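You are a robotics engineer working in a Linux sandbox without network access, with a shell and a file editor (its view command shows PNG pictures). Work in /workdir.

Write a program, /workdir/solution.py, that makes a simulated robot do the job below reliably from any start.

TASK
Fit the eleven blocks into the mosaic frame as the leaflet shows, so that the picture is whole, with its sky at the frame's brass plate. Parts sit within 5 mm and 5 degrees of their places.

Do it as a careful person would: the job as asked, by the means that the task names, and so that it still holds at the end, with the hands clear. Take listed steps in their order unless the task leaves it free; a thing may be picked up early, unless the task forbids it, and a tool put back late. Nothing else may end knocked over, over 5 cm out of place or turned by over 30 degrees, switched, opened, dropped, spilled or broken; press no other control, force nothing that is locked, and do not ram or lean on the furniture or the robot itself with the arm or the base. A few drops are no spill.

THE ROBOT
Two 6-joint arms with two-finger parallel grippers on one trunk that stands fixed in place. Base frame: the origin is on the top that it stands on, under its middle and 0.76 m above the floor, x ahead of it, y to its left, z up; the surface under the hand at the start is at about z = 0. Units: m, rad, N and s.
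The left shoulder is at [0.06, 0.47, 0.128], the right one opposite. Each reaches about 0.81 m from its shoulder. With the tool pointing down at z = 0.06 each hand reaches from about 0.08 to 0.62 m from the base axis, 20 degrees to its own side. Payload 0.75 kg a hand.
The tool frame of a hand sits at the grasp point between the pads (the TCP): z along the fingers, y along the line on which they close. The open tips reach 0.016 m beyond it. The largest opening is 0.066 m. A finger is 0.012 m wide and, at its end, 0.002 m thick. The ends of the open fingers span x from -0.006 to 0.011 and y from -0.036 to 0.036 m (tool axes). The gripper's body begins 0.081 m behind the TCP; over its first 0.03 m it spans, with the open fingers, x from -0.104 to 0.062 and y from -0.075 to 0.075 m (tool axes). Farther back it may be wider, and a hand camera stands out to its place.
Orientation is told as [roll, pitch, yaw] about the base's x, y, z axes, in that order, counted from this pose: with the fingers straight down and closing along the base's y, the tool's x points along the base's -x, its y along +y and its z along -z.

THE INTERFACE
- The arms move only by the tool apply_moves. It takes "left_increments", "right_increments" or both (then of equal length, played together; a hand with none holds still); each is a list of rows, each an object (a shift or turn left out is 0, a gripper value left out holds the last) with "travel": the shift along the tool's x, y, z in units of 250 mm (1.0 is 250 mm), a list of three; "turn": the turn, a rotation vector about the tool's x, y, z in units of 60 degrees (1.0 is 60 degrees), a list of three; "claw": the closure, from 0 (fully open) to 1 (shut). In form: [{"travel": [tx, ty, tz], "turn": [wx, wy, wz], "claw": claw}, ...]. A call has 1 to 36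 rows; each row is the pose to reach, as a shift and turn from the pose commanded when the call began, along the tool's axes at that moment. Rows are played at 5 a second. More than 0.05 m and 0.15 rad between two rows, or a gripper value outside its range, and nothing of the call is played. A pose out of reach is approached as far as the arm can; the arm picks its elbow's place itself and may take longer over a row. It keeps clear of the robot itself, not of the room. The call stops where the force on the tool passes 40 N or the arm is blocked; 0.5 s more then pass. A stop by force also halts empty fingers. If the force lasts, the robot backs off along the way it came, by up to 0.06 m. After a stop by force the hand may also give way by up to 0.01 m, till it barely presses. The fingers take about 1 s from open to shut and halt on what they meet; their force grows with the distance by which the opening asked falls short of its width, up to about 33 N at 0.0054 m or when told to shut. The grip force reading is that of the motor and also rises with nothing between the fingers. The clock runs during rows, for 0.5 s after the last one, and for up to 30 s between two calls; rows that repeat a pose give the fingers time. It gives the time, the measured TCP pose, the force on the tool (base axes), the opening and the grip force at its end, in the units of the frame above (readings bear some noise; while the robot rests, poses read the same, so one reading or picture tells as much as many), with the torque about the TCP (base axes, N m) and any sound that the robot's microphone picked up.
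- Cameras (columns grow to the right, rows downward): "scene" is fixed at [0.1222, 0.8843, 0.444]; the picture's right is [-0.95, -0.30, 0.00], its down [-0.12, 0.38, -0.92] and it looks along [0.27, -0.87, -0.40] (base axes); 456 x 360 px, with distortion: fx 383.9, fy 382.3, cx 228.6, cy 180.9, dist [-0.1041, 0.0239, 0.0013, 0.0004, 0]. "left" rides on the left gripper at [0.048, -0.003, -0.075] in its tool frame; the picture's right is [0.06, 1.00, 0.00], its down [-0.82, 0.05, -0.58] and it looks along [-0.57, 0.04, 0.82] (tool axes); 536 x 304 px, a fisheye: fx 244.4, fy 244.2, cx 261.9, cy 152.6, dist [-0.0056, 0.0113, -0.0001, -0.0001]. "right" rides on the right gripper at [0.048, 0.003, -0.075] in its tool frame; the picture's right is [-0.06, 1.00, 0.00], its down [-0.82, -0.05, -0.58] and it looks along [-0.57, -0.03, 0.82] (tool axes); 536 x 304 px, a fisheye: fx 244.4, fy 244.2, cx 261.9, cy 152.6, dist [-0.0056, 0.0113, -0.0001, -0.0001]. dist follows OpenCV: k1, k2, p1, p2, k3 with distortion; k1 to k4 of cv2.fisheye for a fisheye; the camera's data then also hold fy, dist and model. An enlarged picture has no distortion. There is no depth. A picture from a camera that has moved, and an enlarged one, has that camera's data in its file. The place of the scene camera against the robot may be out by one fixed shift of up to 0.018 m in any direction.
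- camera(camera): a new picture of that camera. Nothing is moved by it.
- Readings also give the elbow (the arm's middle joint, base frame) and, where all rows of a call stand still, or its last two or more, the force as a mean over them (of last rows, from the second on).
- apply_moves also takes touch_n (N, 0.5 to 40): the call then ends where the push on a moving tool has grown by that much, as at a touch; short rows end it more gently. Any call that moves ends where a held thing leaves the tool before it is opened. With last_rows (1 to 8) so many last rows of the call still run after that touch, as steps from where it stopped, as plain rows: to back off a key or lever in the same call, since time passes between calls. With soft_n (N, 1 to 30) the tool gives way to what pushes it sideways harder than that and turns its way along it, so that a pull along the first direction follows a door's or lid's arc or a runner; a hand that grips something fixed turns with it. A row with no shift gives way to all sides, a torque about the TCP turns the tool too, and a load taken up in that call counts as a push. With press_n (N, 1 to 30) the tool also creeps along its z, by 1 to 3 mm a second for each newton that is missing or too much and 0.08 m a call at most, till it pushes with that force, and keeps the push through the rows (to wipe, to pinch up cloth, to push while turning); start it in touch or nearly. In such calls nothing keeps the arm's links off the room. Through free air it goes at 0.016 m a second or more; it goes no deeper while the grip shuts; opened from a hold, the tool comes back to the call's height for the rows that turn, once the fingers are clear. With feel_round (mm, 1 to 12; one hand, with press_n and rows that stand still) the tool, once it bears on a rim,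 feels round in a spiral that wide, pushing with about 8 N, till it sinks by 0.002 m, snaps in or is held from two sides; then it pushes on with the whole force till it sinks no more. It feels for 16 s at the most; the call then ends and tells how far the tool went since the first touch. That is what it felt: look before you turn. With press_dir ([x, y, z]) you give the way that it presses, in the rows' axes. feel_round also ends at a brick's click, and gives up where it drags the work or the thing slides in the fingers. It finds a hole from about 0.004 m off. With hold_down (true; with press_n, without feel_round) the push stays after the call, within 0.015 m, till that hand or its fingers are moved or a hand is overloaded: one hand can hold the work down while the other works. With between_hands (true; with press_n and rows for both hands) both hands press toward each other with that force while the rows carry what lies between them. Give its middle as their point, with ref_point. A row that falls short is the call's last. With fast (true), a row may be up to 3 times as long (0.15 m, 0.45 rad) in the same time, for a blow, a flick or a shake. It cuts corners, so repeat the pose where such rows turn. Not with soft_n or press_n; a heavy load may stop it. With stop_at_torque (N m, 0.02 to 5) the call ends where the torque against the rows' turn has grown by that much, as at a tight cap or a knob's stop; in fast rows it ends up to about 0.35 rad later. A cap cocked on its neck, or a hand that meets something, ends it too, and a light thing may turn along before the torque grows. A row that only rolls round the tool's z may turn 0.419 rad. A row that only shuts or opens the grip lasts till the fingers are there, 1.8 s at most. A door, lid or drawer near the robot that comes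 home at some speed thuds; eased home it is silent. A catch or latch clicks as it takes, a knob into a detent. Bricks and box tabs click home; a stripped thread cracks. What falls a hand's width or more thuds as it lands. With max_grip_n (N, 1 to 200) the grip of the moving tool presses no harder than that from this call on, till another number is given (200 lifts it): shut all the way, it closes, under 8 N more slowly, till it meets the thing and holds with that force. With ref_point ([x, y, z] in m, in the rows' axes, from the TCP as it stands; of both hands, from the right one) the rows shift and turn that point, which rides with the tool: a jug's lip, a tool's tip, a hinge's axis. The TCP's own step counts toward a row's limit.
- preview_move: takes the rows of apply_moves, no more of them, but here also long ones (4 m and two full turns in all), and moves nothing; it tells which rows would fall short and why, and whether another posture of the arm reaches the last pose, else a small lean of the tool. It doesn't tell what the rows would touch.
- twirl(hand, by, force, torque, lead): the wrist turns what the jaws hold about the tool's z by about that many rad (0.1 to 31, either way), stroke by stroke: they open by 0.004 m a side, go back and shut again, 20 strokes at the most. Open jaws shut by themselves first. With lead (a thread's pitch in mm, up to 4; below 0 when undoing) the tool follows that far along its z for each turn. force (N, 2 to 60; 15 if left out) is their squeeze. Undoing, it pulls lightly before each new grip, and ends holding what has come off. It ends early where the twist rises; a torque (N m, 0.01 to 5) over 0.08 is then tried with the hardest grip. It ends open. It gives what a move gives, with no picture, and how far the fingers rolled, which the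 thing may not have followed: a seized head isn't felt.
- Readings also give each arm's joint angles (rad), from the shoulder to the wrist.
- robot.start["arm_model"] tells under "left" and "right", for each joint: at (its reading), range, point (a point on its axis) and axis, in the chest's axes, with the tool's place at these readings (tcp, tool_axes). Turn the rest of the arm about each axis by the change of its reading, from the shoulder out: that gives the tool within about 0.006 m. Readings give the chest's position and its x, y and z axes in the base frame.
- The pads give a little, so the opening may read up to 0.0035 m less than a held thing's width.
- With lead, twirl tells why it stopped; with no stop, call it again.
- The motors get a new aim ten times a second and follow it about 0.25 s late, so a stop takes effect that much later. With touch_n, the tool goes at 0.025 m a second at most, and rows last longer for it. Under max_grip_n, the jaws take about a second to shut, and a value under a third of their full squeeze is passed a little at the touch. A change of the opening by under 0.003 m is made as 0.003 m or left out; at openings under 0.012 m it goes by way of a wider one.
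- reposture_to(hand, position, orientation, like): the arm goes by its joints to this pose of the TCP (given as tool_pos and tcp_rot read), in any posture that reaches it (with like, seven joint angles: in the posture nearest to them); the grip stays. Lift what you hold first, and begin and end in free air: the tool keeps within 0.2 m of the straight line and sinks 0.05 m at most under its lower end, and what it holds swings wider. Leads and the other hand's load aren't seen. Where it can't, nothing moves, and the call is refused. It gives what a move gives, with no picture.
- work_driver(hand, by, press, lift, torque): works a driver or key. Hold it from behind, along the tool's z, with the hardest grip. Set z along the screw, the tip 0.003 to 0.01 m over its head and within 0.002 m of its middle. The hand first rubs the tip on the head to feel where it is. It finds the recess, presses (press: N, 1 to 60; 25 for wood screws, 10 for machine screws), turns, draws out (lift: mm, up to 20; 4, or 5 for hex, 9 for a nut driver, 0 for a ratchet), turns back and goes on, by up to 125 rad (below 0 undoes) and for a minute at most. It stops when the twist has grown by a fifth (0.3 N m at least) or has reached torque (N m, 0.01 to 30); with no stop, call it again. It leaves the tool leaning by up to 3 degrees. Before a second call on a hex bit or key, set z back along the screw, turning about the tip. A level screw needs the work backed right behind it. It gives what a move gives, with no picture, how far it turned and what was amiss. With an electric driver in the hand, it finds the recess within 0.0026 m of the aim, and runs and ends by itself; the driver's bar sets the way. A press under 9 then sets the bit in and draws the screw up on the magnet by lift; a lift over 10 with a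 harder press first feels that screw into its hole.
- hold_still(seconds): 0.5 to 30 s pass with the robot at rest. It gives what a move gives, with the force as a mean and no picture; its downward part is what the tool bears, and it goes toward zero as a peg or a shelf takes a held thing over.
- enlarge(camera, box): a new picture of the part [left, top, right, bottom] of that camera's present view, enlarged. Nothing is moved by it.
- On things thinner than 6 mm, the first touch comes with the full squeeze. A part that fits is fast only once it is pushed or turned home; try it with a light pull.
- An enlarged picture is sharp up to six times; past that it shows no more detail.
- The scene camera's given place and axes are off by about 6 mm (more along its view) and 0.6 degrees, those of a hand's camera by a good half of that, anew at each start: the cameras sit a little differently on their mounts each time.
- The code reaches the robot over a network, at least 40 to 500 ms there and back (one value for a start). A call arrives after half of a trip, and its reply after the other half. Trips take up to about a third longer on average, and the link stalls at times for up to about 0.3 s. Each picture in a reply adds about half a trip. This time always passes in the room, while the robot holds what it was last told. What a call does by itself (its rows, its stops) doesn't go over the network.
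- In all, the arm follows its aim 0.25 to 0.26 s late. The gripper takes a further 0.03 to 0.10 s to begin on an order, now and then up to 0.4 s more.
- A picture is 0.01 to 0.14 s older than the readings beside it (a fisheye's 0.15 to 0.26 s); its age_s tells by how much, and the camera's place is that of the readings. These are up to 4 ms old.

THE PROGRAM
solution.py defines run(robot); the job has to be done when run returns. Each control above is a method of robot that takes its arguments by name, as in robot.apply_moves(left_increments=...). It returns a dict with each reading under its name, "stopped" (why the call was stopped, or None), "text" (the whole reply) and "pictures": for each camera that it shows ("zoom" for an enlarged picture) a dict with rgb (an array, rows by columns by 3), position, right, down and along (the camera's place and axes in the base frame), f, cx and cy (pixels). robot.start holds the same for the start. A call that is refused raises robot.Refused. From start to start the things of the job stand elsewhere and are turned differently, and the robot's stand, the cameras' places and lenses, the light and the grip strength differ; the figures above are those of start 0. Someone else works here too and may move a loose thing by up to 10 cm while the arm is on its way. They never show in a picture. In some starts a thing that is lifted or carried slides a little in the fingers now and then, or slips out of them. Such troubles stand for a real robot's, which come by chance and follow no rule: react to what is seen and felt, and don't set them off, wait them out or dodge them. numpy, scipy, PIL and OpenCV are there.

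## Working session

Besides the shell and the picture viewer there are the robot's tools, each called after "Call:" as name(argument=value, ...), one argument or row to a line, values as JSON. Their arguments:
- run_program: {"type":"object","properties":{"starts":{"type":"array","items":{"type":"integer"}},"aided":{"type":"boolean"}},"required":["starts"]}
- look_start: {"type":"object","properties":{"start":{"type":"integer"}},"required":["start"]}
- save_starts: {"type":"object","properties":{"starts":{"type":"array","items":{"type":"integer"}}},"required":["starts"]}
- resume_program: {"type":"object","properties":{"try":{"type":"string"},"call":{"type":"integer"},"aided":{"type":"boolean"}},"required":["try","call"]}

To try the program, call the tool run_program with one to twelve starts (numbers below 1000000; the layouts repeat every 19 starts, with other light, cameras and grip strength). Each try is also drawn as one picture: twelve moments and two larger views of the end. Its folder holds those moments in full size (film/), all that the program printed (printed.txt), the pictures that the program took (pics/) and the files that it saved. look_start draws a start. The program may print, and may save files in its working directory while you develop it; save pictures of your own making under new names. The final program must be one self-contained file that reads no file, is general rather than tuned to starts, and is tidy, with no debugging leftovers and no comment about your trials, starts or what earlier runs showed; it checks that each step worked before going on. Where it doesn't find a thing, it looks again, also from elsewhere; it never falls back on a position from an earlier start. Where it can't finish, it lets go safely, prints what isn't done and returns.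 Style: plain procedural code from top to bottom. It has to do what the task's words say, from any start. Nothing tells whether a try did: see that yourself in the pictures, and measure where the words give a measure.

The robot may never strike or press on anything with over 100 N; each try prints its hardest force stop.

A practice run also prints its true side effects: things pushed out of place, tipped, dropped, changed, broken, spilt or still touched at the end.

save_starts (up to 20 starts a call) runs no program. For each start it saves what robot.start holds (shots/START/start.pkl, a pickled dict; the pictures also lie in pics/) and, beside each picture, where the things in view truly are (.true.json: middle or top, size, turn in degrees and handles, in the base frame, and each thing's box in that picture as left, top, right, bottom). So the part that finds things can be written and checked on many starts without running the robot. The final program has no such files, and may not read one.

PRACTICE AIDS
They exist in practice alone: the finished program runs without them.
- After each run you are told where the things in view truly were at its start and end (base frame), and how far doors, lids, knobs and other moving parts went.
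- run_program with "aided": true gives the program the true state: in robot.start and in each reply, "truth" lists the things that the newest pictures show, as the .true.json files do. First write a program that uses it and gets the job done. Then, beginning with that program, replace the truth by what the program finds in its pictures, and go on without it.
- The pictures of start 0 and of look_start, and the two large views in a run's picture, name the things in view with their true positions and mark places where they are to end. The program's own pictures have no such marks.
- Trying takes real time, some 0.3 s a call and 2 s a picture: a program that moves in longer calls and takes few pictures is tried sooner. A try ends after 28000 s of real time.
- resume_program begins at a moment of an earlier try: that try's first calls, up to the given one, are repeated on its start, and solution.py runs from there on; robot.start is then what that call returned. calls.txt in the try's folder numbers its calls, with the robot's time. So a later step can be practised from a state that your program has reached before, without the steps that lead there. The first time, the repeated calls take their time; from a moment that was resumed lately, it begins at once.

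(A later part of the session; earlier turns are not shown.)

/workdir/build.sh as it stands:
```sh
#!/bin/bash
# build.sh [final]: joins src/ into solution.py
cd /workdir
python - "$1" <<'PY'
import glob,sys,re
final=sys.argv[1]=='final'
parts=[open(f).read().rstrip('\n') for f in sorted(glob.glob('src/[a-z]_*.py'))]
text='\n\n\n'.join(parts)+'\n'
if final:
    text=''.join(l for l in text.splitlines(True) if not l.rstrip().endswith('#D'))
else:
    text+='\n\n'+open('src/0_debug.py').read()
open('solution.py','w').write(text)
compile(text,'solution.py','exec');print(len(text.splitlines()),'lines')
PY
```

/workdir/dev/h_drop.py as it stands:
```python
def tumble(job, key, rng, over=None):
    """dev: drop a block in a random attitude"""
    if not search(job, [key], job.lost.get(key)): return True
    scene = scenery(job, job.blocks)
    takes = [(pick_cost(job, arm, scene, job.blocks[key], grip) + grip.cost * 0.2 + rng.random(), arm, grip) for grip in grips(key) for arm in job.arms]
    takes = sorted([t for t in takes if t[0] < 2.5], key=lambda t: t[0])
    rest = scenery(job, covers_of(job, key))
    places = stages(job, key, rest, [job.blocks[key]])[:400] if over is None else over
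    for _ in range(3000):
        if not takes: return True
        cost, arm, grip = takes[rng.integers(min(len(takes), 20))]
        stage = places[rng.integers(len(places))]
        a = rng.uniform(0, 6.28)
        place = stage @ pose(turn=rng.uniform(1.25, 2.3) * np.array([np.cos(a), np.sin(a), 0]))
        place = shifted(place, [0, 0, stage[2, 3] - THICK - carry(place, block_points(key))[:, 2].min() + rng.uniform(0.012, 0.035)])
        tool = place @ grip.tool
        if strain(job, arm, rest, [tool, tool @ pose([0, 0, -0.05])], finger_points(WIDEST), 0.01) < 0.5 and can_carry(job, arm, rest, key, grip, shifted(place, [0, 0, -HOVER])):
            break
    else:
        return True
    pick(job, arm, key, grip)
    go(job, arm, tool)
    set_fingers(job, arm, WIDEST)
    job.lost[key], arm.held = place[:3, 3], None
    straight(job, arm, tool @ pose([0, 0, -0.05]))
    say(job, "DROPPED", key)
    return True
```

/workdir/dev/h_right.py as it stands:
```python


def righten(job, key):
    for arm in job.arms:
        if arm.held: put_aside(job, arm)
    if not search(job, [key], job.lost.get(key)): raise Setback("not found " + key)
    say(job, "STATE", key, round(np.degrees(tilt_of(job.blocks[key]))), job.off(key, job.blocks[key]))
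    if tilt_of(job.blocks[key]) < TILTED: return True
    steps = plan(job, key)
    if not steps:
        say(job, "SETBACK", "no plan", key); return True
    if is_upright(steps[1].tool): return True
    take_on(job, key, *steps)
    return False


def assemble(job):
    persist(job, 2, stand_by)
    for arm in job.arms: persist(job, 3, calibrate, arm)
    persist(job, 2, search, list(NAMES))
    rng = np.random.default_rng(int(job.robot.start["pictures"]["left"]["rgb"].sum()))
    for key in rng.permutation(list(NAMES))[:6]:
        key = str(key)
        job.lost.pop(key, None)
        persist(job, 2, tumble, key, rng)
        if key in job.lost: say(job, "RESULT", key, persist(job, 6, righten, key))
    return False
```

Call:
run_program(
  starts=[123,126,137,139],
  aided=true,
)

```text
start 123: the program ran to its end; ended at 115 s after 36 calls; force stops 0; side effects: none; picture: runs/035_start123/film.png
truly, at the start (base frame, m): square mosaic block middle [0.288, -0.379, 0.019], turned 142.0 degrees; short mosaic block middle [0.375, -0.363, 0.019], turned 48.0 degrees; middling mosaic block middle [0.408, -0.27, 0.019], turned 92.0 degrees; corner mosaic block middle [0.188, -0.233, 0.01], turned -112.0 degrees; hook mosaic block middle [0.303, -0.202, 0.019], turned 128.0 degrees; tee mosaic block middle [0.408, 0.185, 0.019], turned 89.0 degrees; notched mosaic block middle [0.292, 0.273, 0.019], turned -88.0 degrees; thick mosaic block middle [0.432, -0.171, 0.019], turned 85.0 degrees; long mosaic block middle [0.266, 0.423, 0.016], turned -78.0 degrees; zigzag mosaic block middle [0.267, 0.182, 0.019], turned -10.0 degrees; boot mosaic block middle [0.392, 0.323, 0.019], turned -23.0 degrees; mosaic leaflet middle [0.555,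 0.18, 0.143], turned -90.0 degrees; mosaic frame middle [0.35, 0.0, 0.021], turned -90.0 degrees; drying box door middle [0.501, -0.226, 0.127], turned to 0.0 degrees (shut 0.0, open 110.0); mosaic work board middle [0.35, 0.0, 0.008], turned -90.0 degrees; paint cup middle [0.42, 0.45, 0.03], turned -90.0 degrees
truly, at the end (base frame, m): square mosaic block middle [0.288, -0.379, 0.019], turned 142.0 degrees; short mosaic block middle [0.375, -0.363, 0.019], turned 48.0 degrees; middling mosaic block middle [0.408, -0.27, 0.019], turned 92.0 degrees; corner mosaic block middle [0.188, -0.233, 0.01], turned -112.0 degrees; hook mosaic block middle [0.303, -0.202, 0.019], turned 128.0 degrees; tee mosaic block middle [0.408, 0.185, 0.019], turned 89.0 degrees; notched mosaic block middle [0.292, 0.273, 0.019], turned -88.0 degrees; thick mosaic block middle [0.432, -0.171, 0.019], turned 85.0 degrees; long mosaic block middle [0.266, 0.423, 0.016], turned -78.0 degrees; zigzag mosaic block middle [0.267, 0.182, 0.019], turned -10.0 degrees; boot mosaic block middle [0.392, 0.323, 0.019], turned -23.0 degrees; paint cup middle [0.42, 0.45, 0.03], turned -90.0 degrees; drying box knob middle [0.494, -0.404, 0.08], turned to -35.0 degrees (shut -35.0, open 35.0); drying box plug middle [0.42, -0.598, 0.16], turned 180.0 degrees; drying box door middle [0.501, -0.226, 0.127], turned to 0.0 degrees (shut 0.0, open 110.0); glue bowl middle [0.42, 0.565, 0.021], turned -90.0 degrees
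truly, parts that move: drying box door turns from 0 (shut) to 110 (open) degrees: 0 at the start, 0 to 0 on the way, 0 at the end; drying box knob turns from -35 (shut) to 35 (open) degrees: -35 at the start, -35 to -35 on the way, -35 at the end
35 SETBACK Traceback (most recent call last):
  File "solution.py", line 2087, in persist
    if step(job, *subject):
       ~~~~^^^^^^^^^^^^^^^
  File "solution.py", line 2165, in tumble
    takes = [(pick_cost(job, arm, scene, job.blocks[key], grip) + grip.cost * 0.2 + rng.random(), arm, grip) for grip in grips(key) for arm in job.arms]
                                                                                                                         ~~~~~^^^^^
TypeError: grips() missing 1 required positional argument: 'place'

Not done: the picture was not seen whole. Blocks not in place: square, short, middling, corner, tee, hook, thick, notched, zigzag, long, boot. Last trouble: grips() missing 1 required positional argument: 'place'.
36 END  worst 0.0 mm 0.0 deg

start 126: the program ran to its end; ended at 114 s after 46 calls; force stops 0; side effects: none; picture: runs/035_start126/film.png
truly, at the start (base frame, m): square mosaic block middle [0.264, -0.528, 0.015], turned -141.0 degrees; short mosaic block middle [0.39, -0.515, 0.014], turned 92.0 degrees; middling mosaic block middle [0.436, -0.358, 0.019], turned -61.0 degrees; corner mosaic block middle [0.29, -0.37, 0.019], turned -2.0 degrees; hook mosaic block middle [0.283, -0.278, 0.019], turned 159.0 degrees; tee mosaic block middle [0.425, 0.06, 0.019], turned -90.0 degrees; notched mosaic block middle [0.292, 0.173, 0.019], turned -88.0 degrees; thick mosaic block middle [0.408, -0.285, 0.019], turned 91.0 degrees; long mosaic block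 middle [0.269, 0.293, 0.019], turned -52.0 degrees; zigzag mosaic block middle [0.292, 0.085, 0.019], turned -92.0 degrees; boot mosaic block middle [0.408, 0.173, 0.019], turned 90.0 degrees; mosaic frame middle [0.35, -0.1, 0.021], turned -90.0 degrees; mosaic work board middle [0.35, -0.1, 0.008], turned -90.0 degrees; drying box door middle [0.501, -0.326, 0.127], turned to 0.0 degrees (shut 0.0, open 110.0); mosaic leaflet middle [0.555, 0.08, 0.143], turned -90.0 degrees; paint cup middle [0.42, 0.35, 0.03], turned -90.0 degrees
truly, at the end (base frame, m): square mosaic block middle [0.264, -0.528, 0.015], turned -141.0 degrees; short mosaic block middle [0.39, -0.515, 0.014], turned 92.0 degrees; middling mosaic block middle [0.436, -0.358, 0.019], turned -61.0 degrees; corner mosaic block middle [0.29, -0.37, 0.019], turned -2.0 degrees; hook mosaic block middle [0.283, -0.278, 0.019], turned 159.0 degrees; tee mosaic block middle [0.425, 0.06, 0.019], turned -90.0 degrees; notched mosaic block middle [0.292, 0.173, 0.019], turned -88.0 degrees; thick mosaic block middle [0.408, -0.285, 0.019], turned 91.0 degrees; long mosaic block middle [0.269, 0.293, 0.019], turned -52.0 degrees; zigzag mosaic block middle [0.292, 0.085, 0.019], turned -92.0 degrees; boot mosaic block middle [0.408, 0.173, 0.019], turned 90.0 degrees; paint cup middle [0.42, 0.35, 0.03], turned -90.0 degrees; drying box door middle [0.501, -0.326, 0.127], turned to 0.0 degrees (shut 0.0, open 110.0); glue bowl middle [0.42, 0.465, 0.021], turned -90.0 degrees; drying box knob middle [0.494, -0.504, 0.08], turned to -35.0 degrees (shut -35.0, open 35.0); bead jar lid middle [0.57, 0.36, 0.087], turned -90.0 degrees
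truly, parts that move: drying box door turns from 0 (shut) to 110 (open) degrees: 0 at the start, 0 to 0 on the way, 0 at the end; drying box knob turns from -35 (shut) to 35 (open) degrees: -35 at the start, -35 to -35 on the way, -35 at the end
45 SETBACK Traceback (most recent call last):
  File "solution.py", line 2087, in persist
    if step(job, *subject):
       ~~~~^^^^^^^^^^^^^^^
  File "solution.py", line 2165, in tumble
    takes = [(pick_cost(job, arm, scene, job.blocks[key], grip) + grip.cost * 0.2 + rng.random(), arm, grip) for grip in grips(key) for arm in job.arms]
                                                                                                                         ~~~~~^^^^^
TypeError: grips() missing 1 required positional argument: 'place'

Not done: the picture was not seen whole. Blocks not in place: square, short, middling, corner, tee, hook, thick, notched, zigzag, long, boot. Last trouble: grips() missing 1 required positional argument: 'place'.
46 END  worst 0.0 mm 0.0 deg

start 137: the program ran to its end; ended at 116 s after 36 calls; force stops 0; side effects: none; picture: runs/035_start137/film.png
truly, at the start (base frame, m): square mosaic block middle [0.29, -0.355, 0.019], turned -178.0 degrees; short mosaic block middle [0.41, -0.353, 0.019], turned 30.0 degrees; middling mosaic block middle [0.374, -0.265, 0.019], turned -72.0 degrees; corner mosaic block middle [0.158, -0.337, 0.01], turned -121.0 degrees; hook mosaic block middle [0.25, -0.201, 0.019], turned 118.0 degrees; tee mosaic block middle [0.408, 0.185, 0.019], turned 89.0 degrees; notched mosaic block middle [0.292, 0.273, 0.019], turned -88.0 degrees; thick mosaic block middle [0.408, -0.185, 0.019], turned 91.0 degrees; long mosaic block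 middle [0.269, 0.375, 0.019], turned -178.0 degrees; zigzag mosaic block middle [0.273, 0.187, 0.019], turned -100.0 degrees; boot mosaic block middle [0.408, 0.273, 0.019], turned 90.0 degrees; drying box door middle [0.501, -0.226, 0.127], turned to 0.0 degrees (shut 0.0, open 110.0); mosaic frame middle [0.35, 0.0, 0.021], turned -90.0 degrees; mosaic leaflet middle [0.555, 0.18, 0.143], turned -90.0 degrees; mosaic work board middle [0.35, 0.0, 0.008], turned -90.0 degrees; drying box knob middle [0.494, -0.404, 0.08], turned to -35.0 degrees (shut -35.0, open 35.0)
truly, at the end (base frame, m): square mosaic block middle [0.29, -0.355, 0.019], turned -178.0 degrees; short mosaic block middle [0.41, -0.353, 0.019], turned 30.0 degrees; middling mosaic block middle [0.374, -0.265, 0.019], turned -72.0 degrees; corner mosaic block middle [0.158, -0.337, 0.01], turned -121.0 degrees; hook mosaic block middle [0.25, -0.201, 0.019], turned 118.0 degrees; tee mosaic block middle [0.408, 0.185, 0.019], turned 89.0 degrees; notched mosaic block middle [0.292, 0.273, 0.019], turned -88.0 degrees; thick mosaic block middle [0.408, -0.185, 0.019], turned 91.0 degrees; long mosaic block middle [0.269, 0.375, 0.019], turned -178.0 degrees; zigzag mosaic block middle [0.273, 0.187, 0.019], turned -100.0 degrees; boot mosaic block middle [0.408, 0.273, 0.019], turned 90.0 degrees; paint cup middle [0.42, 0.45, 0.03], turned -90.0 degrees; drying box plug middle [0.42, -0.598, 0.16], turned 180.0 degrees; drying box knob middle [0.494, -0.404, 0.08], turned to -35.0 degrees (shut -35.0, open 35.0); drying box door middle [0.501, -0.226, 0.127], turned to 0.0 degrees (shut 0.0, open 110.0); glue bowl middle [0.42, 0.565, 0.021], turned -90.0 degrees
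truly, parts that move: drying box door turns from 0 (shut) to 110 (open) degrees: 0 at the start, 0 to 0 on the way, 0 at the end; drying box knob turns from -35 (shut) to 35 (open) degrees: -35 at the start, -35 to -35 on the way, -35 at the end
35 SETBACK Traceback (most recent call last):
  File "solution.py", line 2087, in persist
    if step(job, *subject):
       ~~~~^^^^^^^^^^^^^^^
  File "solution.py", line 2165, in tumble
    takes = [(pick_cost(job, arm, scene, job.blocks[key], grip) + grip.cost * 0.2 + rng.random(), arm, grip) for grip in grips(key) for arm in job.arms]
                                                                                                                         ~~~~~^^^^^
TypeError: grips() missing 1 required positional argument: 'place'

Not done: the picture was not seen whole. Blocks not in place: square, short, middling, corner, tee, hook, thick, notched, zigzag, long, boot. Last trouble: grips() missing 1 required positional argument: 'place'.
36 END  worst 0.0 mm 0.0 deg

start 139: the program ran to its end; ended at 132 s after 43 calls; force stops 0; side effects: none; picture: runs/035_start139/film.png
truly, at the start (base frame, m): square mosaic block middle [0.219, -0.487, 0.017], turned -172.0 degrees; short mosaic block middle [0.396, -0.512, 0.014], turned 91.0 degrees; middling mosaic block middle [0.401, -0.405, 0.019], turned 7.0 degrees; corner mosaic block middle [0.229, -0.379, 0.019], turned -8.0 degrees; hook mosaic block middle [0.281, -0.281, 0.019], turned 101.0 degrees; tee mosaic block middle [0.408, 0.085, 0.019], turned 89.0 degrees; notched mosaic block middle [0.292, 0.173, 0.019], turned -88.0 degrees; thick mosaic block middle [0.408, -0.285, 0.019], turned 91.0 degrees; long mosaic block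 middle [0.267, 0.319, 0.016], turned 135.0 degrees; zigzag mosaic block middle [0.292, 0.085, 0.019], turned -92.0 degrees; boot mosaic block middle [0.408, 0.173, 0.019], turned 90.0 degrees; drying box door middle [0.501, -0.326, 0.127], turned to 0.0 degrees (shut 0.0, open 110.0); mosaic leaflet middle [0.555, 0.08, 0.143], turned -90.0 degrees; mosaic frame middle [0.35, -0.1, 0.021], turned -90.0 degrees; mosaic work board middle [0.35, -0.1, 0.008], turned -90.0 degrees; paint cup middle [0.42, 0.35, 0.03], turned -90.0 degrees
truly, at the end (base frame, m): square mosaic block middle [0.219, -0.487, 0.017], turned -172.0 degrees; short mosaic block middle [0.396, -0.512, 0.014], turned 91.0 degrees; middling mosaic block middle [0.401, -0.405, 0.019], turned 7.0 degrees; corner mosaic block middle [0.229, -0.379, 0.019], turned -8.0 degrees; hook mosaic block middle [0.281, -0.281, 0.019], turned 101.0 degrees; tee mosaic block middle [0.408, 0.085, 0.019], turned 89.0 degrees; notched mosaic block middle [0.292, 0.173, 0.019], turned -88.0 degrees; thick mosaic block middle [0.408, -0.285, 0.019], turned 91.0 degrees; long mosaic block middle [0.267, 0.319, 0.016], turned 135.0 degrees; zigzag mosaic block middle [0.292, 0.085, 0.019], turned -92.0 degrees; boot mosaic block middle [0.408, 0.173, 0.019], turned 90.0 degrees; paint cup middle [0.42, 0.35, 0.03], turned -90.0 degrees; drying box door middle [0.501, -0.326, 0.127], turned to 0.0 degrees (shut 0.0, open 110.0); glue bowl middle [0.42, 0.465, 0.021], turned -90.0 degrees; drying box knob middle [0.494, -0.504, 0.08], turned to -35.0 degrees (shut -35.0, open 35.0); bead jar lid middle [0.57, 0.36, 0.087], turned -90.0 degrees
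truly, parts that move: drying box door turns from 0 (shut) to 110 (open) degrees: 0 at the start, 0 to 0 on the way, 0 at the end; drying box knob turns from -35 (shut) to 35 (open) degrees: -35 at the start, -35 to -35 on the way, -35 at the end
42 SETBACK Traceback (most recent call last):
  File "solution.py", line 2087, in persist
    if step(job, *subject):
       ~~~~^^^^^^^^^^^^^^^
  File "solution.py", line 2165, in tumble
    takes = [(pick_cost(job, arm, scene, job.blocks[key], grip) + grip.cost * 0.2 + rng.random(), arm, grip) for grip in grips(key) for arm in job.arms]
                                                                                                                         ~~~~~^^^^^
TypeError: grips() missing 1 required positional argument: 'place'

Not done: the picture was not seen whole. Blocks not in place: square, short, middling, corner, tee, hook, thick, notched, zigzag, long, boot. Last trouble: grips() missing 1 required positional argument: 'place'.
43 END  worst 0.0 mm 0.0 deg
```

```bash
cd /workdir; for s in 123 126 137 139; do echo == $s; sed -n '/DROPPED/,$p' runs/035_start$s/say.txt | grep "DROPPED\|RESULT\|STATE\|SETBACK\|drawn\|round" | cut -c1-150 ; done
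```

```text
== 123
== 126
== 137
== 139
```

```bash
cd /workdir; sed -i 's/pick_cost(job, arm, scene, job.blocks\[key\], grip)/pick_cost(job, arm, scene, job.blocks[key] @ grip.tool, grip)/; s/for grip in grips(key) for/for grip in side_grips(key) for/; s/grip, shifted(place, \[0, 0, -HOVER\]))/grip, shifted(tool, [0, 0, -HOVER]))/' dev/h_drop.py; sed -i '/^def views/,$d' dev/h_drop.py; ./build.sh; cat dev/h_drop.py dev/h_right.py >> solution.py
```

```text
2158 lines
```

Call:
run_program(
  starts=[123,126,137],
  aided=true,
)

```text
start 123: the program ran to its end; ended at 1032 s after 358 calls; force stops 0; side effects: none; picture: runs/036_start123/film.png
truly, at the start (base frame, m): square mosaic block middle [0.288, -0.379, 0.019], turned 142.0 degrees; short mosaic block middle [0.375, -0.363, 0.019], turned 48.0 degrees; middling mosaic block middle [0.408, -0.27, 0.019], turned 92.0 degrees; corner mosaic block middle [0.188, -0.233, 0.01], turned -112.0 degrees; hook mosaic block middle [0.303, -0.202, 0.019], turned 128.0 degrees; tee mosaic block middle [0.408, 0.185, 0.019], turned 89.0 degrees; notched mosaic block middle [0.292, 0.273, 0.019], turned -88.0 degrees; thick mosaic block middle [0.432, -0.171, 0.019], turned 85.0 degrees; long mosaic block middle [0.266, 0.423, 0.016], turned -78.0 degrees; zigzag mosaic block middle [0.267, 0.182, 0.019], turned -10.0 degrees; boot mosaic block middle [0.392, 0.323, 0.019], turned -23.0 degrees; mosaic leaflet middle [0.555, 0.18, 0.143], turned -90.0 degrees; mosaic frame middle [0.35, 0.0, 0.021], turned -90.0 degrees; drying box door middle [0.501, -0.226, 0.127], turned to 0.0 degrees (shut 0.0, open 110.0); mosaic work board middle [0.35, 0.0, 0.008], turned -90.0 degrees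; paint cup middle [0.42, 0.45, 0.03], turned -90.0 degrees
truly, at the end (base frame, m): square mosaic block middle [0.092, -0.148, 0.01], turned 104.0 degrees; short mosaic block middle [0.35, -0.241, 0.019], turned -30.0 degrees; middling mosaic block middle [0.39, -0.306, 0.051], turned -102.0 degrees; corner mosaic block middle [0.172, -0.241, 0.01], turned -150.0 degrees; hook mosaic block middle [0.276, -0.164, 0.019], turned -143.0 degrees; tee mosaic block middle [0.408, 0.185, 0.019], turned 89.0 degrees; notched mosaic block middle [0.292, 0.273, 0.019], turned -88.0 degrees; thick mosaic block middle [0.432, -0.171, 0.019], turned 85.0 degrees; long mosaic block middle [0.266, 0.423, 0.016], turned -78.0 degrees; zigzag mosaic block middle [0.267, 0.182, 0.019], turned -10.0 degrees; boot mosaic block middle [0.122, -0.014, 0.01], turned -146.0 degrees; paint cup middle [0.42, 0.45, 0.03], turned -90.0 degrees; drying box knob middle [0.494, -0.404, 0.08], turned to -35.0 degrees (shut -35.0, open 35.0); drying box plug middle [0.42, -0.598, 0.16], turned 180.0 degrees; drying box door middle [0.501, -0.226, 0.127], turned to 0.0 degrees (shut 0.0, open 110.0); glue bowl middle [0.42, 0.565, 0.021], turned -90.0 degrees
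truly, parts that move: drying box door turns from 0 (shut) to 110 (open) degrees: 0 at the start, 0 to 0 on the way, 0 at the end; drying box knob turns from -35 (shut) to 35 (open) degrees: -35 at the start, -35 to -35 on the way, -35 at the end
133 SETBACK the middling block is not where it was
224 SETBACK the short block is not where it was
Not done: the picture was not seen whole. Blocks not in place: square, short, middling, corner, tee, hook, thick, notched, zigzag, long, boot. Last trouble: the short block is not where it was.
358 END  worst 0.0 mm 0.0 deg

start 126: the program ran to its end; ended at 417 s after 202 calls; force stops 0; side effects: none; picture: runs/036_start126/film.png
truly, at the start (base frame, m): square mosaic block middle [0.264, -0.528, 0.015], turned -141.0 degrees; short mosaic block middle [0.39, -0.515, 0.014], turned 92.0 degrees; middling mosaic block middle [0.436, -0.358, 0.019], turned -61.0 degrees; corner mosaic block middle [0.29, -0.37, 0.019], turned -2.0 degrees; hook mosaic block middle [0.283, -0.278, 0.019], turned 159.0 degrees; tee mosaic block middle [0.425, 0.06, 0.019], turned -90.0 degrees; notched mosaic block middle [0.292, 0.173, 0.019], turned -88.0 degrees; thick mosaic block middle [0.408, -0.285, 0.019], turned 91.0 degrees; long mosaic block middle [0.269, 0.293, 0.019], turned -52.0 degrees; zigzag mosaic block middle [0.292, 0.085, 0.019], turned -92.0 degrees; boot mosaic block middle [0.408, 0.173, 0.019], turned 90.0 degrees; mosaic frame middle [0.35, -0.1, 0.021], turned -90.0 degrees; mosaic work board middle [0.35, -0.1, 0.008], turned -90.0 degrees; drying box door middle [0.501, -0.326, 0.127], turned to 0.0 degrees (shut 0.0, open 110.0); mosaic leaflet middle [0.555, 0.08, 0.143],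 turned -90.0 degrees; paint cup middle [0.42, 0.35, 0.03], turned -90.0 degrees
truly, at the end (base frame, m): square mosaic block middle [0.264, -0.528, 0.015], turned -141.0 degrees; short mosaic block middle [0.131, 0.181, 0.01], turned -24.0 degrees; middling mosaic block middle [0.436, -0.358, 0.019], turned -61.0 degrees; corner mosaic block middle [0.29, -0.37, 0.019], turned -2.0 degrees; hook mosaic block middle [0.433, -0.494, 0.019], turned 70.0 degrees; tee mosaic block middle [0.056, 0.101, 0.01], turned -39.0 degrees; notched mosaic block middle [0.292, 0.173, 0.019], turned -88.0 degrees; thick mosaic block middle [0.119, -0.319, 0.01], turned -177.0 degrees; long mosaic block middle [0.102, 0.026, 0.01], turned 102.0 degrees; zigzag mosaic block middle [0.415, 0.279, 0.019], turned 91.0 degrees; boot mosaic block middle [0.408, 0.173, 0.019], turned 90.0 degrees; drying box door middle [0.501, -0.326, 0.127], turned to 0.0 degrees (shut 0.0, open 110.0); paint cup middle [0.421, 0.351, 0.03], turned -89.0 degrees; glue bowl middle [0.42, 0.465, 0.021], turned -90.0 degrees; drying box knob middle [0.494, -0.504, 0.08], turned to -35.0 degrees (shut -35.0, open 35.0); bead jar lid middle [0.57, 0.36, 0.087], turned -90.0 degrees
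truly, parts that move: drying box door turns from 0 (shut) to 110 (open) degrees: 0 at the start, 0 to 0 on the way, 0 at the end; drying box knob turns from -35 (shut) to 35 (open) degrees: -35 at the start, -35 to -35 on the way, -35 at the end
138 SETBACK the left arm was stopped: stopped in row 5 (left hand): the held thing left the tool; the commanded pose is now the measured one
174 SETBACK the right arm was stopped: stopped in row 6 (right hand): the held thing left the tool; the commanded pose is now the measured one
Not done: the picture was not seen whole. Blocks not in place: square, short, middling, corner, tee, hook, thick, notched, zigzag, long, boot. Last trouble: the right arm was stopped: stopped in row 6 (right hand): the held thing left the tool; the commanded pose is now the measured one.
202 END  worst 0.0 mm 0.0 deg

start 137: the program ran to its end; ended at 718 s after 276 calls; force stops 0; side effects: none; picture: runs/036_start137/film.png
truly, at the start (base frame, m): square mosaic block middle [0.29, -0.355, 0.019], turned -178.0 degrees; short mosaic block middle [0.41, -0.353, 0.019], turned 30.0 degrees; middling mosaic block middle [0.374, -0.265, 0.019], turned -72.0 degrees; corner mosaic block middle [0.158, -0.337, 0.01], turned -121.0 degrees; hook mosaic block middle [0.25, -0.201, 0.019], turned 118.0 degrees; tee mosaic block middle [0.408, 0.185, 0.019], turned 89.0 degrees; notched mosaic block middle [0.292, 0.273, 0.019], turned -88.0 degrees; thick mosaic block middle [0.408, -0.185, 0.019], turned 91.0 degrees; long mosaic block middle [0.269, 0.375, 0.019], turned -178.0 degrees; zigzag mosaic block middle [0.273, 0.187, 0.019], turned -100.0 degrees; boot mosaic block middle [0.408, 0.273, 0.019], turned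 90.0 degrees; drying box door middle [0.501, -0.226, 0.127], turned to 0.0 degrees (shut 0.0, open 110.0); mosaic frame middle [0.35, 0.0, 0.021], turned -90.0 degrees; mosaic leaflet middle [0.555, 0.18, 0.143], turned -90.0 degrees; mosaic work board middle [0.35, 0.0, 0.008], turned -90.0 degrees; drying box knob middle [0.494, -0.404, 0.08], turned to -35.0 degrees (shut -35.0, open 35.0)
truly, at the end (base frame, m): square mosaic block middle [0.271, -0.27, 0.019], turned -3.0 degrees; short mosaic block middle [0.41, -0.353, 0.019], turned 30.0 degrees; middling mosaic block middle [0.374, -0.265, 0.019], turned -72.0 degrees; corner mosaic block middle [0.125, -0.214, 0.01], turned 13.0 degrees; hook mosaic block middle [0.125, 0.041, 0.01], turned -179.0 degrees; tee mosaic block middle [0.171, 0.181, 0.01], turned -62.0 degrees; notched mosaic block middle [0.292, 0.301, 0.019], turned 91.0 degrees; thick mosaic block middle [0.408, -0.185, 0.019], turned 91.0 degrees; long mosaic block middle [0.269, 0.375, 0.019], turned -178.0 degrees; zigzag mosaic block middle [0.273, 0.187, 0.019], turned -100.0 degrees; boot mosaic block middle [0.38, 0.242, 0.019], turned -1.0 degrees; paint cup middle [0.42, 0.45, 0.03], turned -90.0 degrees; drying box plug middle [0.42, -0.598, 0.16], turned 180.0 degrees; drying box knob middle [0.494, -0.404, 0.08], turned to -35.0 degrees (shut -35.0, open 35.0); drying box door middle [0.501, -0.226, 0.127], turned to 0.0 degrees (shut 0.0, open 110.0); glue bowl middle [0.42, 0.565, 0.021], turned -90.0 degrees
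truly, parts that move: drying box door turns from 0 (shut) to 110 (open) degrees: 0 at the start, 0 to 0 on the way, 0 at the end; drying box knob turns from -35 (shut) to 35 (open) degrees: -35 at the start, -35 to -35 on the way, -35 at the end
226 SETBACK the notched block lies differently than was thought
Not done: the picture was not seen whole. Blocks not in place: square, short, middling, corner, tee, hook, thick, notched, zigzag, long, boot. Last trouble: the notched block lies differently than was thought.
276 END  worst 0.0 mm 0.0 deg
```

```bash
cd /workdir; for s in 123 126 137; do echo == $s; sed -n '/DROPPED/,$p' runs/036_start$s/say.txt | grep "DROPPED\|RESULT\|STATE\|SETBACK\|drawn\|round" | cut -c1-110 ; done
```

```text
== 123
52 146s DROPPED B
57 165s STATE B 3 [1.1 -0.4 -1.8] yaw 1.0 tilt 2.6/0
57 165s RESULT B True
72 195s DROPPED c
83 226s round c 4 0.79 [2.5 -2.7 -0.3] yaw -1.1 tilt 90.5/90; 0.79 [2.5 -2.7 -0.3] yaw -1.1 tilt 90.5/90; 0.79
83 226s STATE c 90 [2.5 -2.7 -0.3] yaw -1.1 tilt 90.5/90
101 272s   drawn [-7.9 13.9 16.4] yaw 0.1 tilt 45.5/0
104 278s STATE c 0 [3.0 -2.6 -1.7] yaw -0.2 tilt 0.0/0
104 278s RESULT c True
120 310s DROPPED m
131 340s round m 4 0.85 [1.3 -0.7 -0.6] yaw 0.5 tilt 90.1/90; 0.85 [1.3 -0.7 -0.6] yaw 0.5 tilt 90.1/90; 0.85 
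131 340s STATE m 90 [1.3 -0.7 -0.6] yaw 0.5 tilt 90.1/90
133 368s SETBACK the middling block is not where it was
143 394s round m 4 0.84 [1.3 -0.9 -0.7] yaw 0.6 tilt 90.1/90; 0.84 [1.3 -0.9 -0.7] yaw 0.6 tilt 90.1/90; 0.84 
143 394s STATE m 90 [1.3 -0.9 -0.7] yaw 0.6 tilt 90.1/90
145 420s SETBACK the middling block is not where it was
155 446s round m 4 0.83 [1.2 -0.7 -0.3] yaw 0.5 tilt 90.1/90; 0.83 [1.2 -0.7 -0.3] yaw 0.5 tilt 90.1/90; 0.83 
155 446s STATE m 90 [1.2 -0.7 -0.3] yaw 0.5 tilt 90.1/90
157 472s SETBACK the middling block is not where it was
167 498s round m 4 0.82 [1.5 -0.7 -0.7] yaw 0.5 tilt 90.1/90; 0.82 [1.5 -0.7 -0.7] yaw 0.5 tilt 90.1/90; 0.82 
167 498s STATE m 90 [1.5 -0.7 -0.7] yaw 0.5 tilt 90.1/90
169 525s SETBACK the middling block is not where it was
179 551s round m 4 0.84 [1.0 -0.6 -0.2] yaw 0.4 tilt 90.1/90; 0.84 [1.0 -0.6 -0.2] yaw 0.4 tilt 90.1/90; 0.83 
179 551s STATE m 90 [1.0 -0.6 -0.2] yaw 0.4 tilt 90.1/90
181 576s SETBACK the middling block is not where it was
191 603s round m 4 0.84 [0.9 -0.8 -0.1] yaw 0.5 tilt 90.1/90; 0.84 [0.9 -0.8 -0.1] yaw 0.5 tilt 90.1/90; 0.84 
191 603s STATE m 90 [0.9 -0.8 -0.1] yaw 0.5 tilt 90.1/90
193 628s SETBACK the middling block is not where it was
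193 628s RESULT m False
208 660s DROPPED h
219 687s round h 4 0.79 [0.8 -0.9 1.9] yaw -111.8 tilt 178.2/180; 0.79 [0.8 -0.8 1.9] yaw -100.9 tilt 178.4/18
219 687s STATE h 178 [0.8 -0.9 1.9] yaw -111.8 tilt 178.2/180
224 713s SETBACK the short block is not where it was
236 743s round h 4 0.81 [1.0 -0.4 -0.1] yaw -7.2 tilt 178.7/180; 0.81 [1.0 -0.4 -0.1] yaw -7.2 tilt 178.7/180;
236 743s STATE h 179 [1.0 -0.4 -0.1] yaw -7.2 tilt 178.7/180
257 794s   drawn [2.2 1.6 1.6] yaw -0.4 tilt 89.8/90
269 825s round h 4 0.73 [1.1 -0.9 -0.9] yaw 178.9 tilt 89.4/90; 0.73 [1.1 -0.9 -0.9] yaw 178.9 tilt 89.4/90; 0
269 825s STATE h 89 [1.1 -0.9 -0.9] yaw 178.9 tilt 89.4/90
290 874s   drawn [8.0 13.9 15.4] yaw -179.8 tilt 46.1/0
293 880s STATE h 0 [1.3 -0.9 0.8] yaw -0.2 tilt 0.0/0
293 880s RESULT h True
308 912s DROPPED k
318 943s round k 3 0.83 [1.5 -2.1 1.3] yaw -0.4 tilt 90.0/90; 0.83 [1.7 -2.1 1.3] yaw -0.3 tilt 89.8/90; 0.58 
318 943s STATE k 90 [1.5 -2.1 1.3] yaw -0.4 tilt 90.0/90
337 989s   drawn [4.6 0.6 27.0] yaw -6.7 tilt 45.5/0
340 995s STATE k 0 [1.9 -0.8 -0.2] yaw -0.1 tilt 0.0/0
340 995s RESULT k True
354 1022s DROPPED S
357 1028s STATE S 0 [2.4 -2.2 -3.9] yaw 0.1 tilt 0.0/0
357 1028s RESULT S True
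== 126
70 153s DROPPED P
73 160s STATE P 0 [0.5 -0.0 0.5] yaw -0.2 tilt 0.0/0
73 160s RESULT P True
88 189s DROPPED L
91 196s STATE L 10 [1.2 0.2 -4.5] yaw 0.3 tilt 10.0/0
91 196s RESULT L True
107 229s DROPPED T
110 238s STATE T 0 [-0.4 1.8 -0.3] yaw -0.4 tilt 0.0/0
110 238s RESULT T True
126 268s DROPPED h
130 278s STATE h 0 [-0.2 2.4 0.4] yaw -0.5 tilt 0.0/0
130 278s RESULT h True
138 291s SETBACK the left arm was stopped: stopped in row 5 (left hand): the held thing left the tool; the com
158 326s DROPPED Z
161 334s STATE Z 0 [0.3 2.5 -0.8] yaw 0.4 tilt 0.0/0
161 334s RESULT Z True
174 356s SETBACK the right arm was stopped: stopped in row 6 (right hand): the held thing left the tool; the c
185 371s round k 4 0.89 [0.8 -1.0 -1.2] yaw -0.1 tilt 22.3/22; 0.49 [7.0 65.7 8.1] yaw -168.4 tilt 166.3/22; 0
199 410s DROPPED k
201 414s STATE k 0 [1.4 -3.5 -2.7] yaw -0.2 tilt 0.0/0
201 414s RESULT k True
== 137
52 149s DROPPED T
64 184s round T 4 0.79 [-1.9 -1.8 -0.1] yaw 161.8 tilt 179.1/180; 0.79 [-1.9 -1.8 -0.1] yaw 161.8 tilt 179.1/1
64 184s STATE T 179 [-1.9 -1.8 -0.1] yaw 161.8 tilt 179.1/180
85 246s   drawn [0.0 -2.9 -0.7] yaw -0.0 tilt 90.0/90
96 277s round T 4 0.83 [-2.1 -1.9 -0.1] yaw -0.4 tilt 89.6/90; 0.65 [-2.7 -2.0 1.0] yaw -0.0 tilt 90.4/90; 0.6
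96 277s STATE T 90 [-2.1 -1.9 -0.1] yaw -0.4 tilt 89.6/90
114 324s   drawn [-17.0 -10.3 25.9] yaw 1.7 tilt 45.4/0
117 331s STATE T 0 [-1.7 -1.9 -0.4] yaw 0.3 tilt 0.0/0
117 331s RESULT T True
133 363s DROPPED c
136 371s STATE c 0 [-3.2 0.5 -0.5] yaw 0.5 tilt 0.0/0
136 371s RESULT c True
152 406s DROPPED S
155 413s STATE S 0 [-3.5 0.6 -3.4] yaw 0.1 tilt 0.0/0
155 413s RESULT S True
169 439s DROPPED k
173 450s STATE k 0 [-1.1 -0.4 -1.7] yaw 0.0 tilt 0.0/0
173 450s RESULT k True
188 479s DROPPED B
196 503s round B 3 0.84 [-2.3 -1.5 -1.3] yaw -0.8 tilt 90.1/90; 0.84 [-2.3 -1.5 -1.3] yaw -0.8 tilt 90.1/90; 0
196 503s STATE B 90 [-2.3 -1.5 -1.3] yaw -0.8 tilt 90.1/90
218 567s   drawn [-1.1 -20.0 27.0] yaw 0.6 tilt 45.8/0
222 578s STATE B 0 [-1.6 0.6 0.7] yaw 0.3 tilt 0.0/0
222 578s RESULT B True
226 585s SETBACK the notched block lies differently than was thought
242 623s DROPPED N
253 657s round N 4 0.75 [-2.5 -1.1 -0.1] yaw 179.0 tilt 90.0/90; 0.75 [-2.5 -1.1 -0.1] yaw 179.0 tilt 90.0/90;
253 657s STATE N 90 [-2.5 -1.1 -0.1] yaw 179.0 tilt 90.0/90
272 709s   drawn [-1.8 14.2 15.6] yaw -0.7 tilt 44.9/0
275 714s STATE N 0 [-2.1 0.7 0.6] yaw -0.4 tilt 0.0/0
275 714s RESULT N True
```

```bash
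cd /workdir; ls; ls bak; wc -l src/*; cat build.sh; mkdir -p bak/037 && cp src/* bak/037/
```

```text
bak
build.sh
dev
pics
runs
shots
solution.py
src
start0
v
030
031
    25 src/0_debug.py
   161 src/a_geometry.py
   196 src/b_models.py
   367 src/c_vision.py
   403 src/d_arm.py
   276 src/e_look.py
   306 src/f_plan.py
   414 src/g_task.py
  2148 total
#!/bin/bash
# build.sh [final]: joins src/ into solution.py
cd /workdir
python - "$1" <<'PY'
import glob,sys,re
final=sys.argv[1]=='final'
parts=[open(f).read().rstrip('\n') for f in sorted(glob.glob('src/[a-z]_*.py'))]
text='\n\n\n'.join(parts)+'\n'
if final:
    text=''.join(l for l in text.splitlines(True) if not l.rstrip().endswith('#D'))
else:
    text+='\n\n'+open('src/0_debug.py').read()
open('solution.py','w').write(text)
compile(text,'solution.py','exec');print(len(text.splitlines()),'lines')
PY
```

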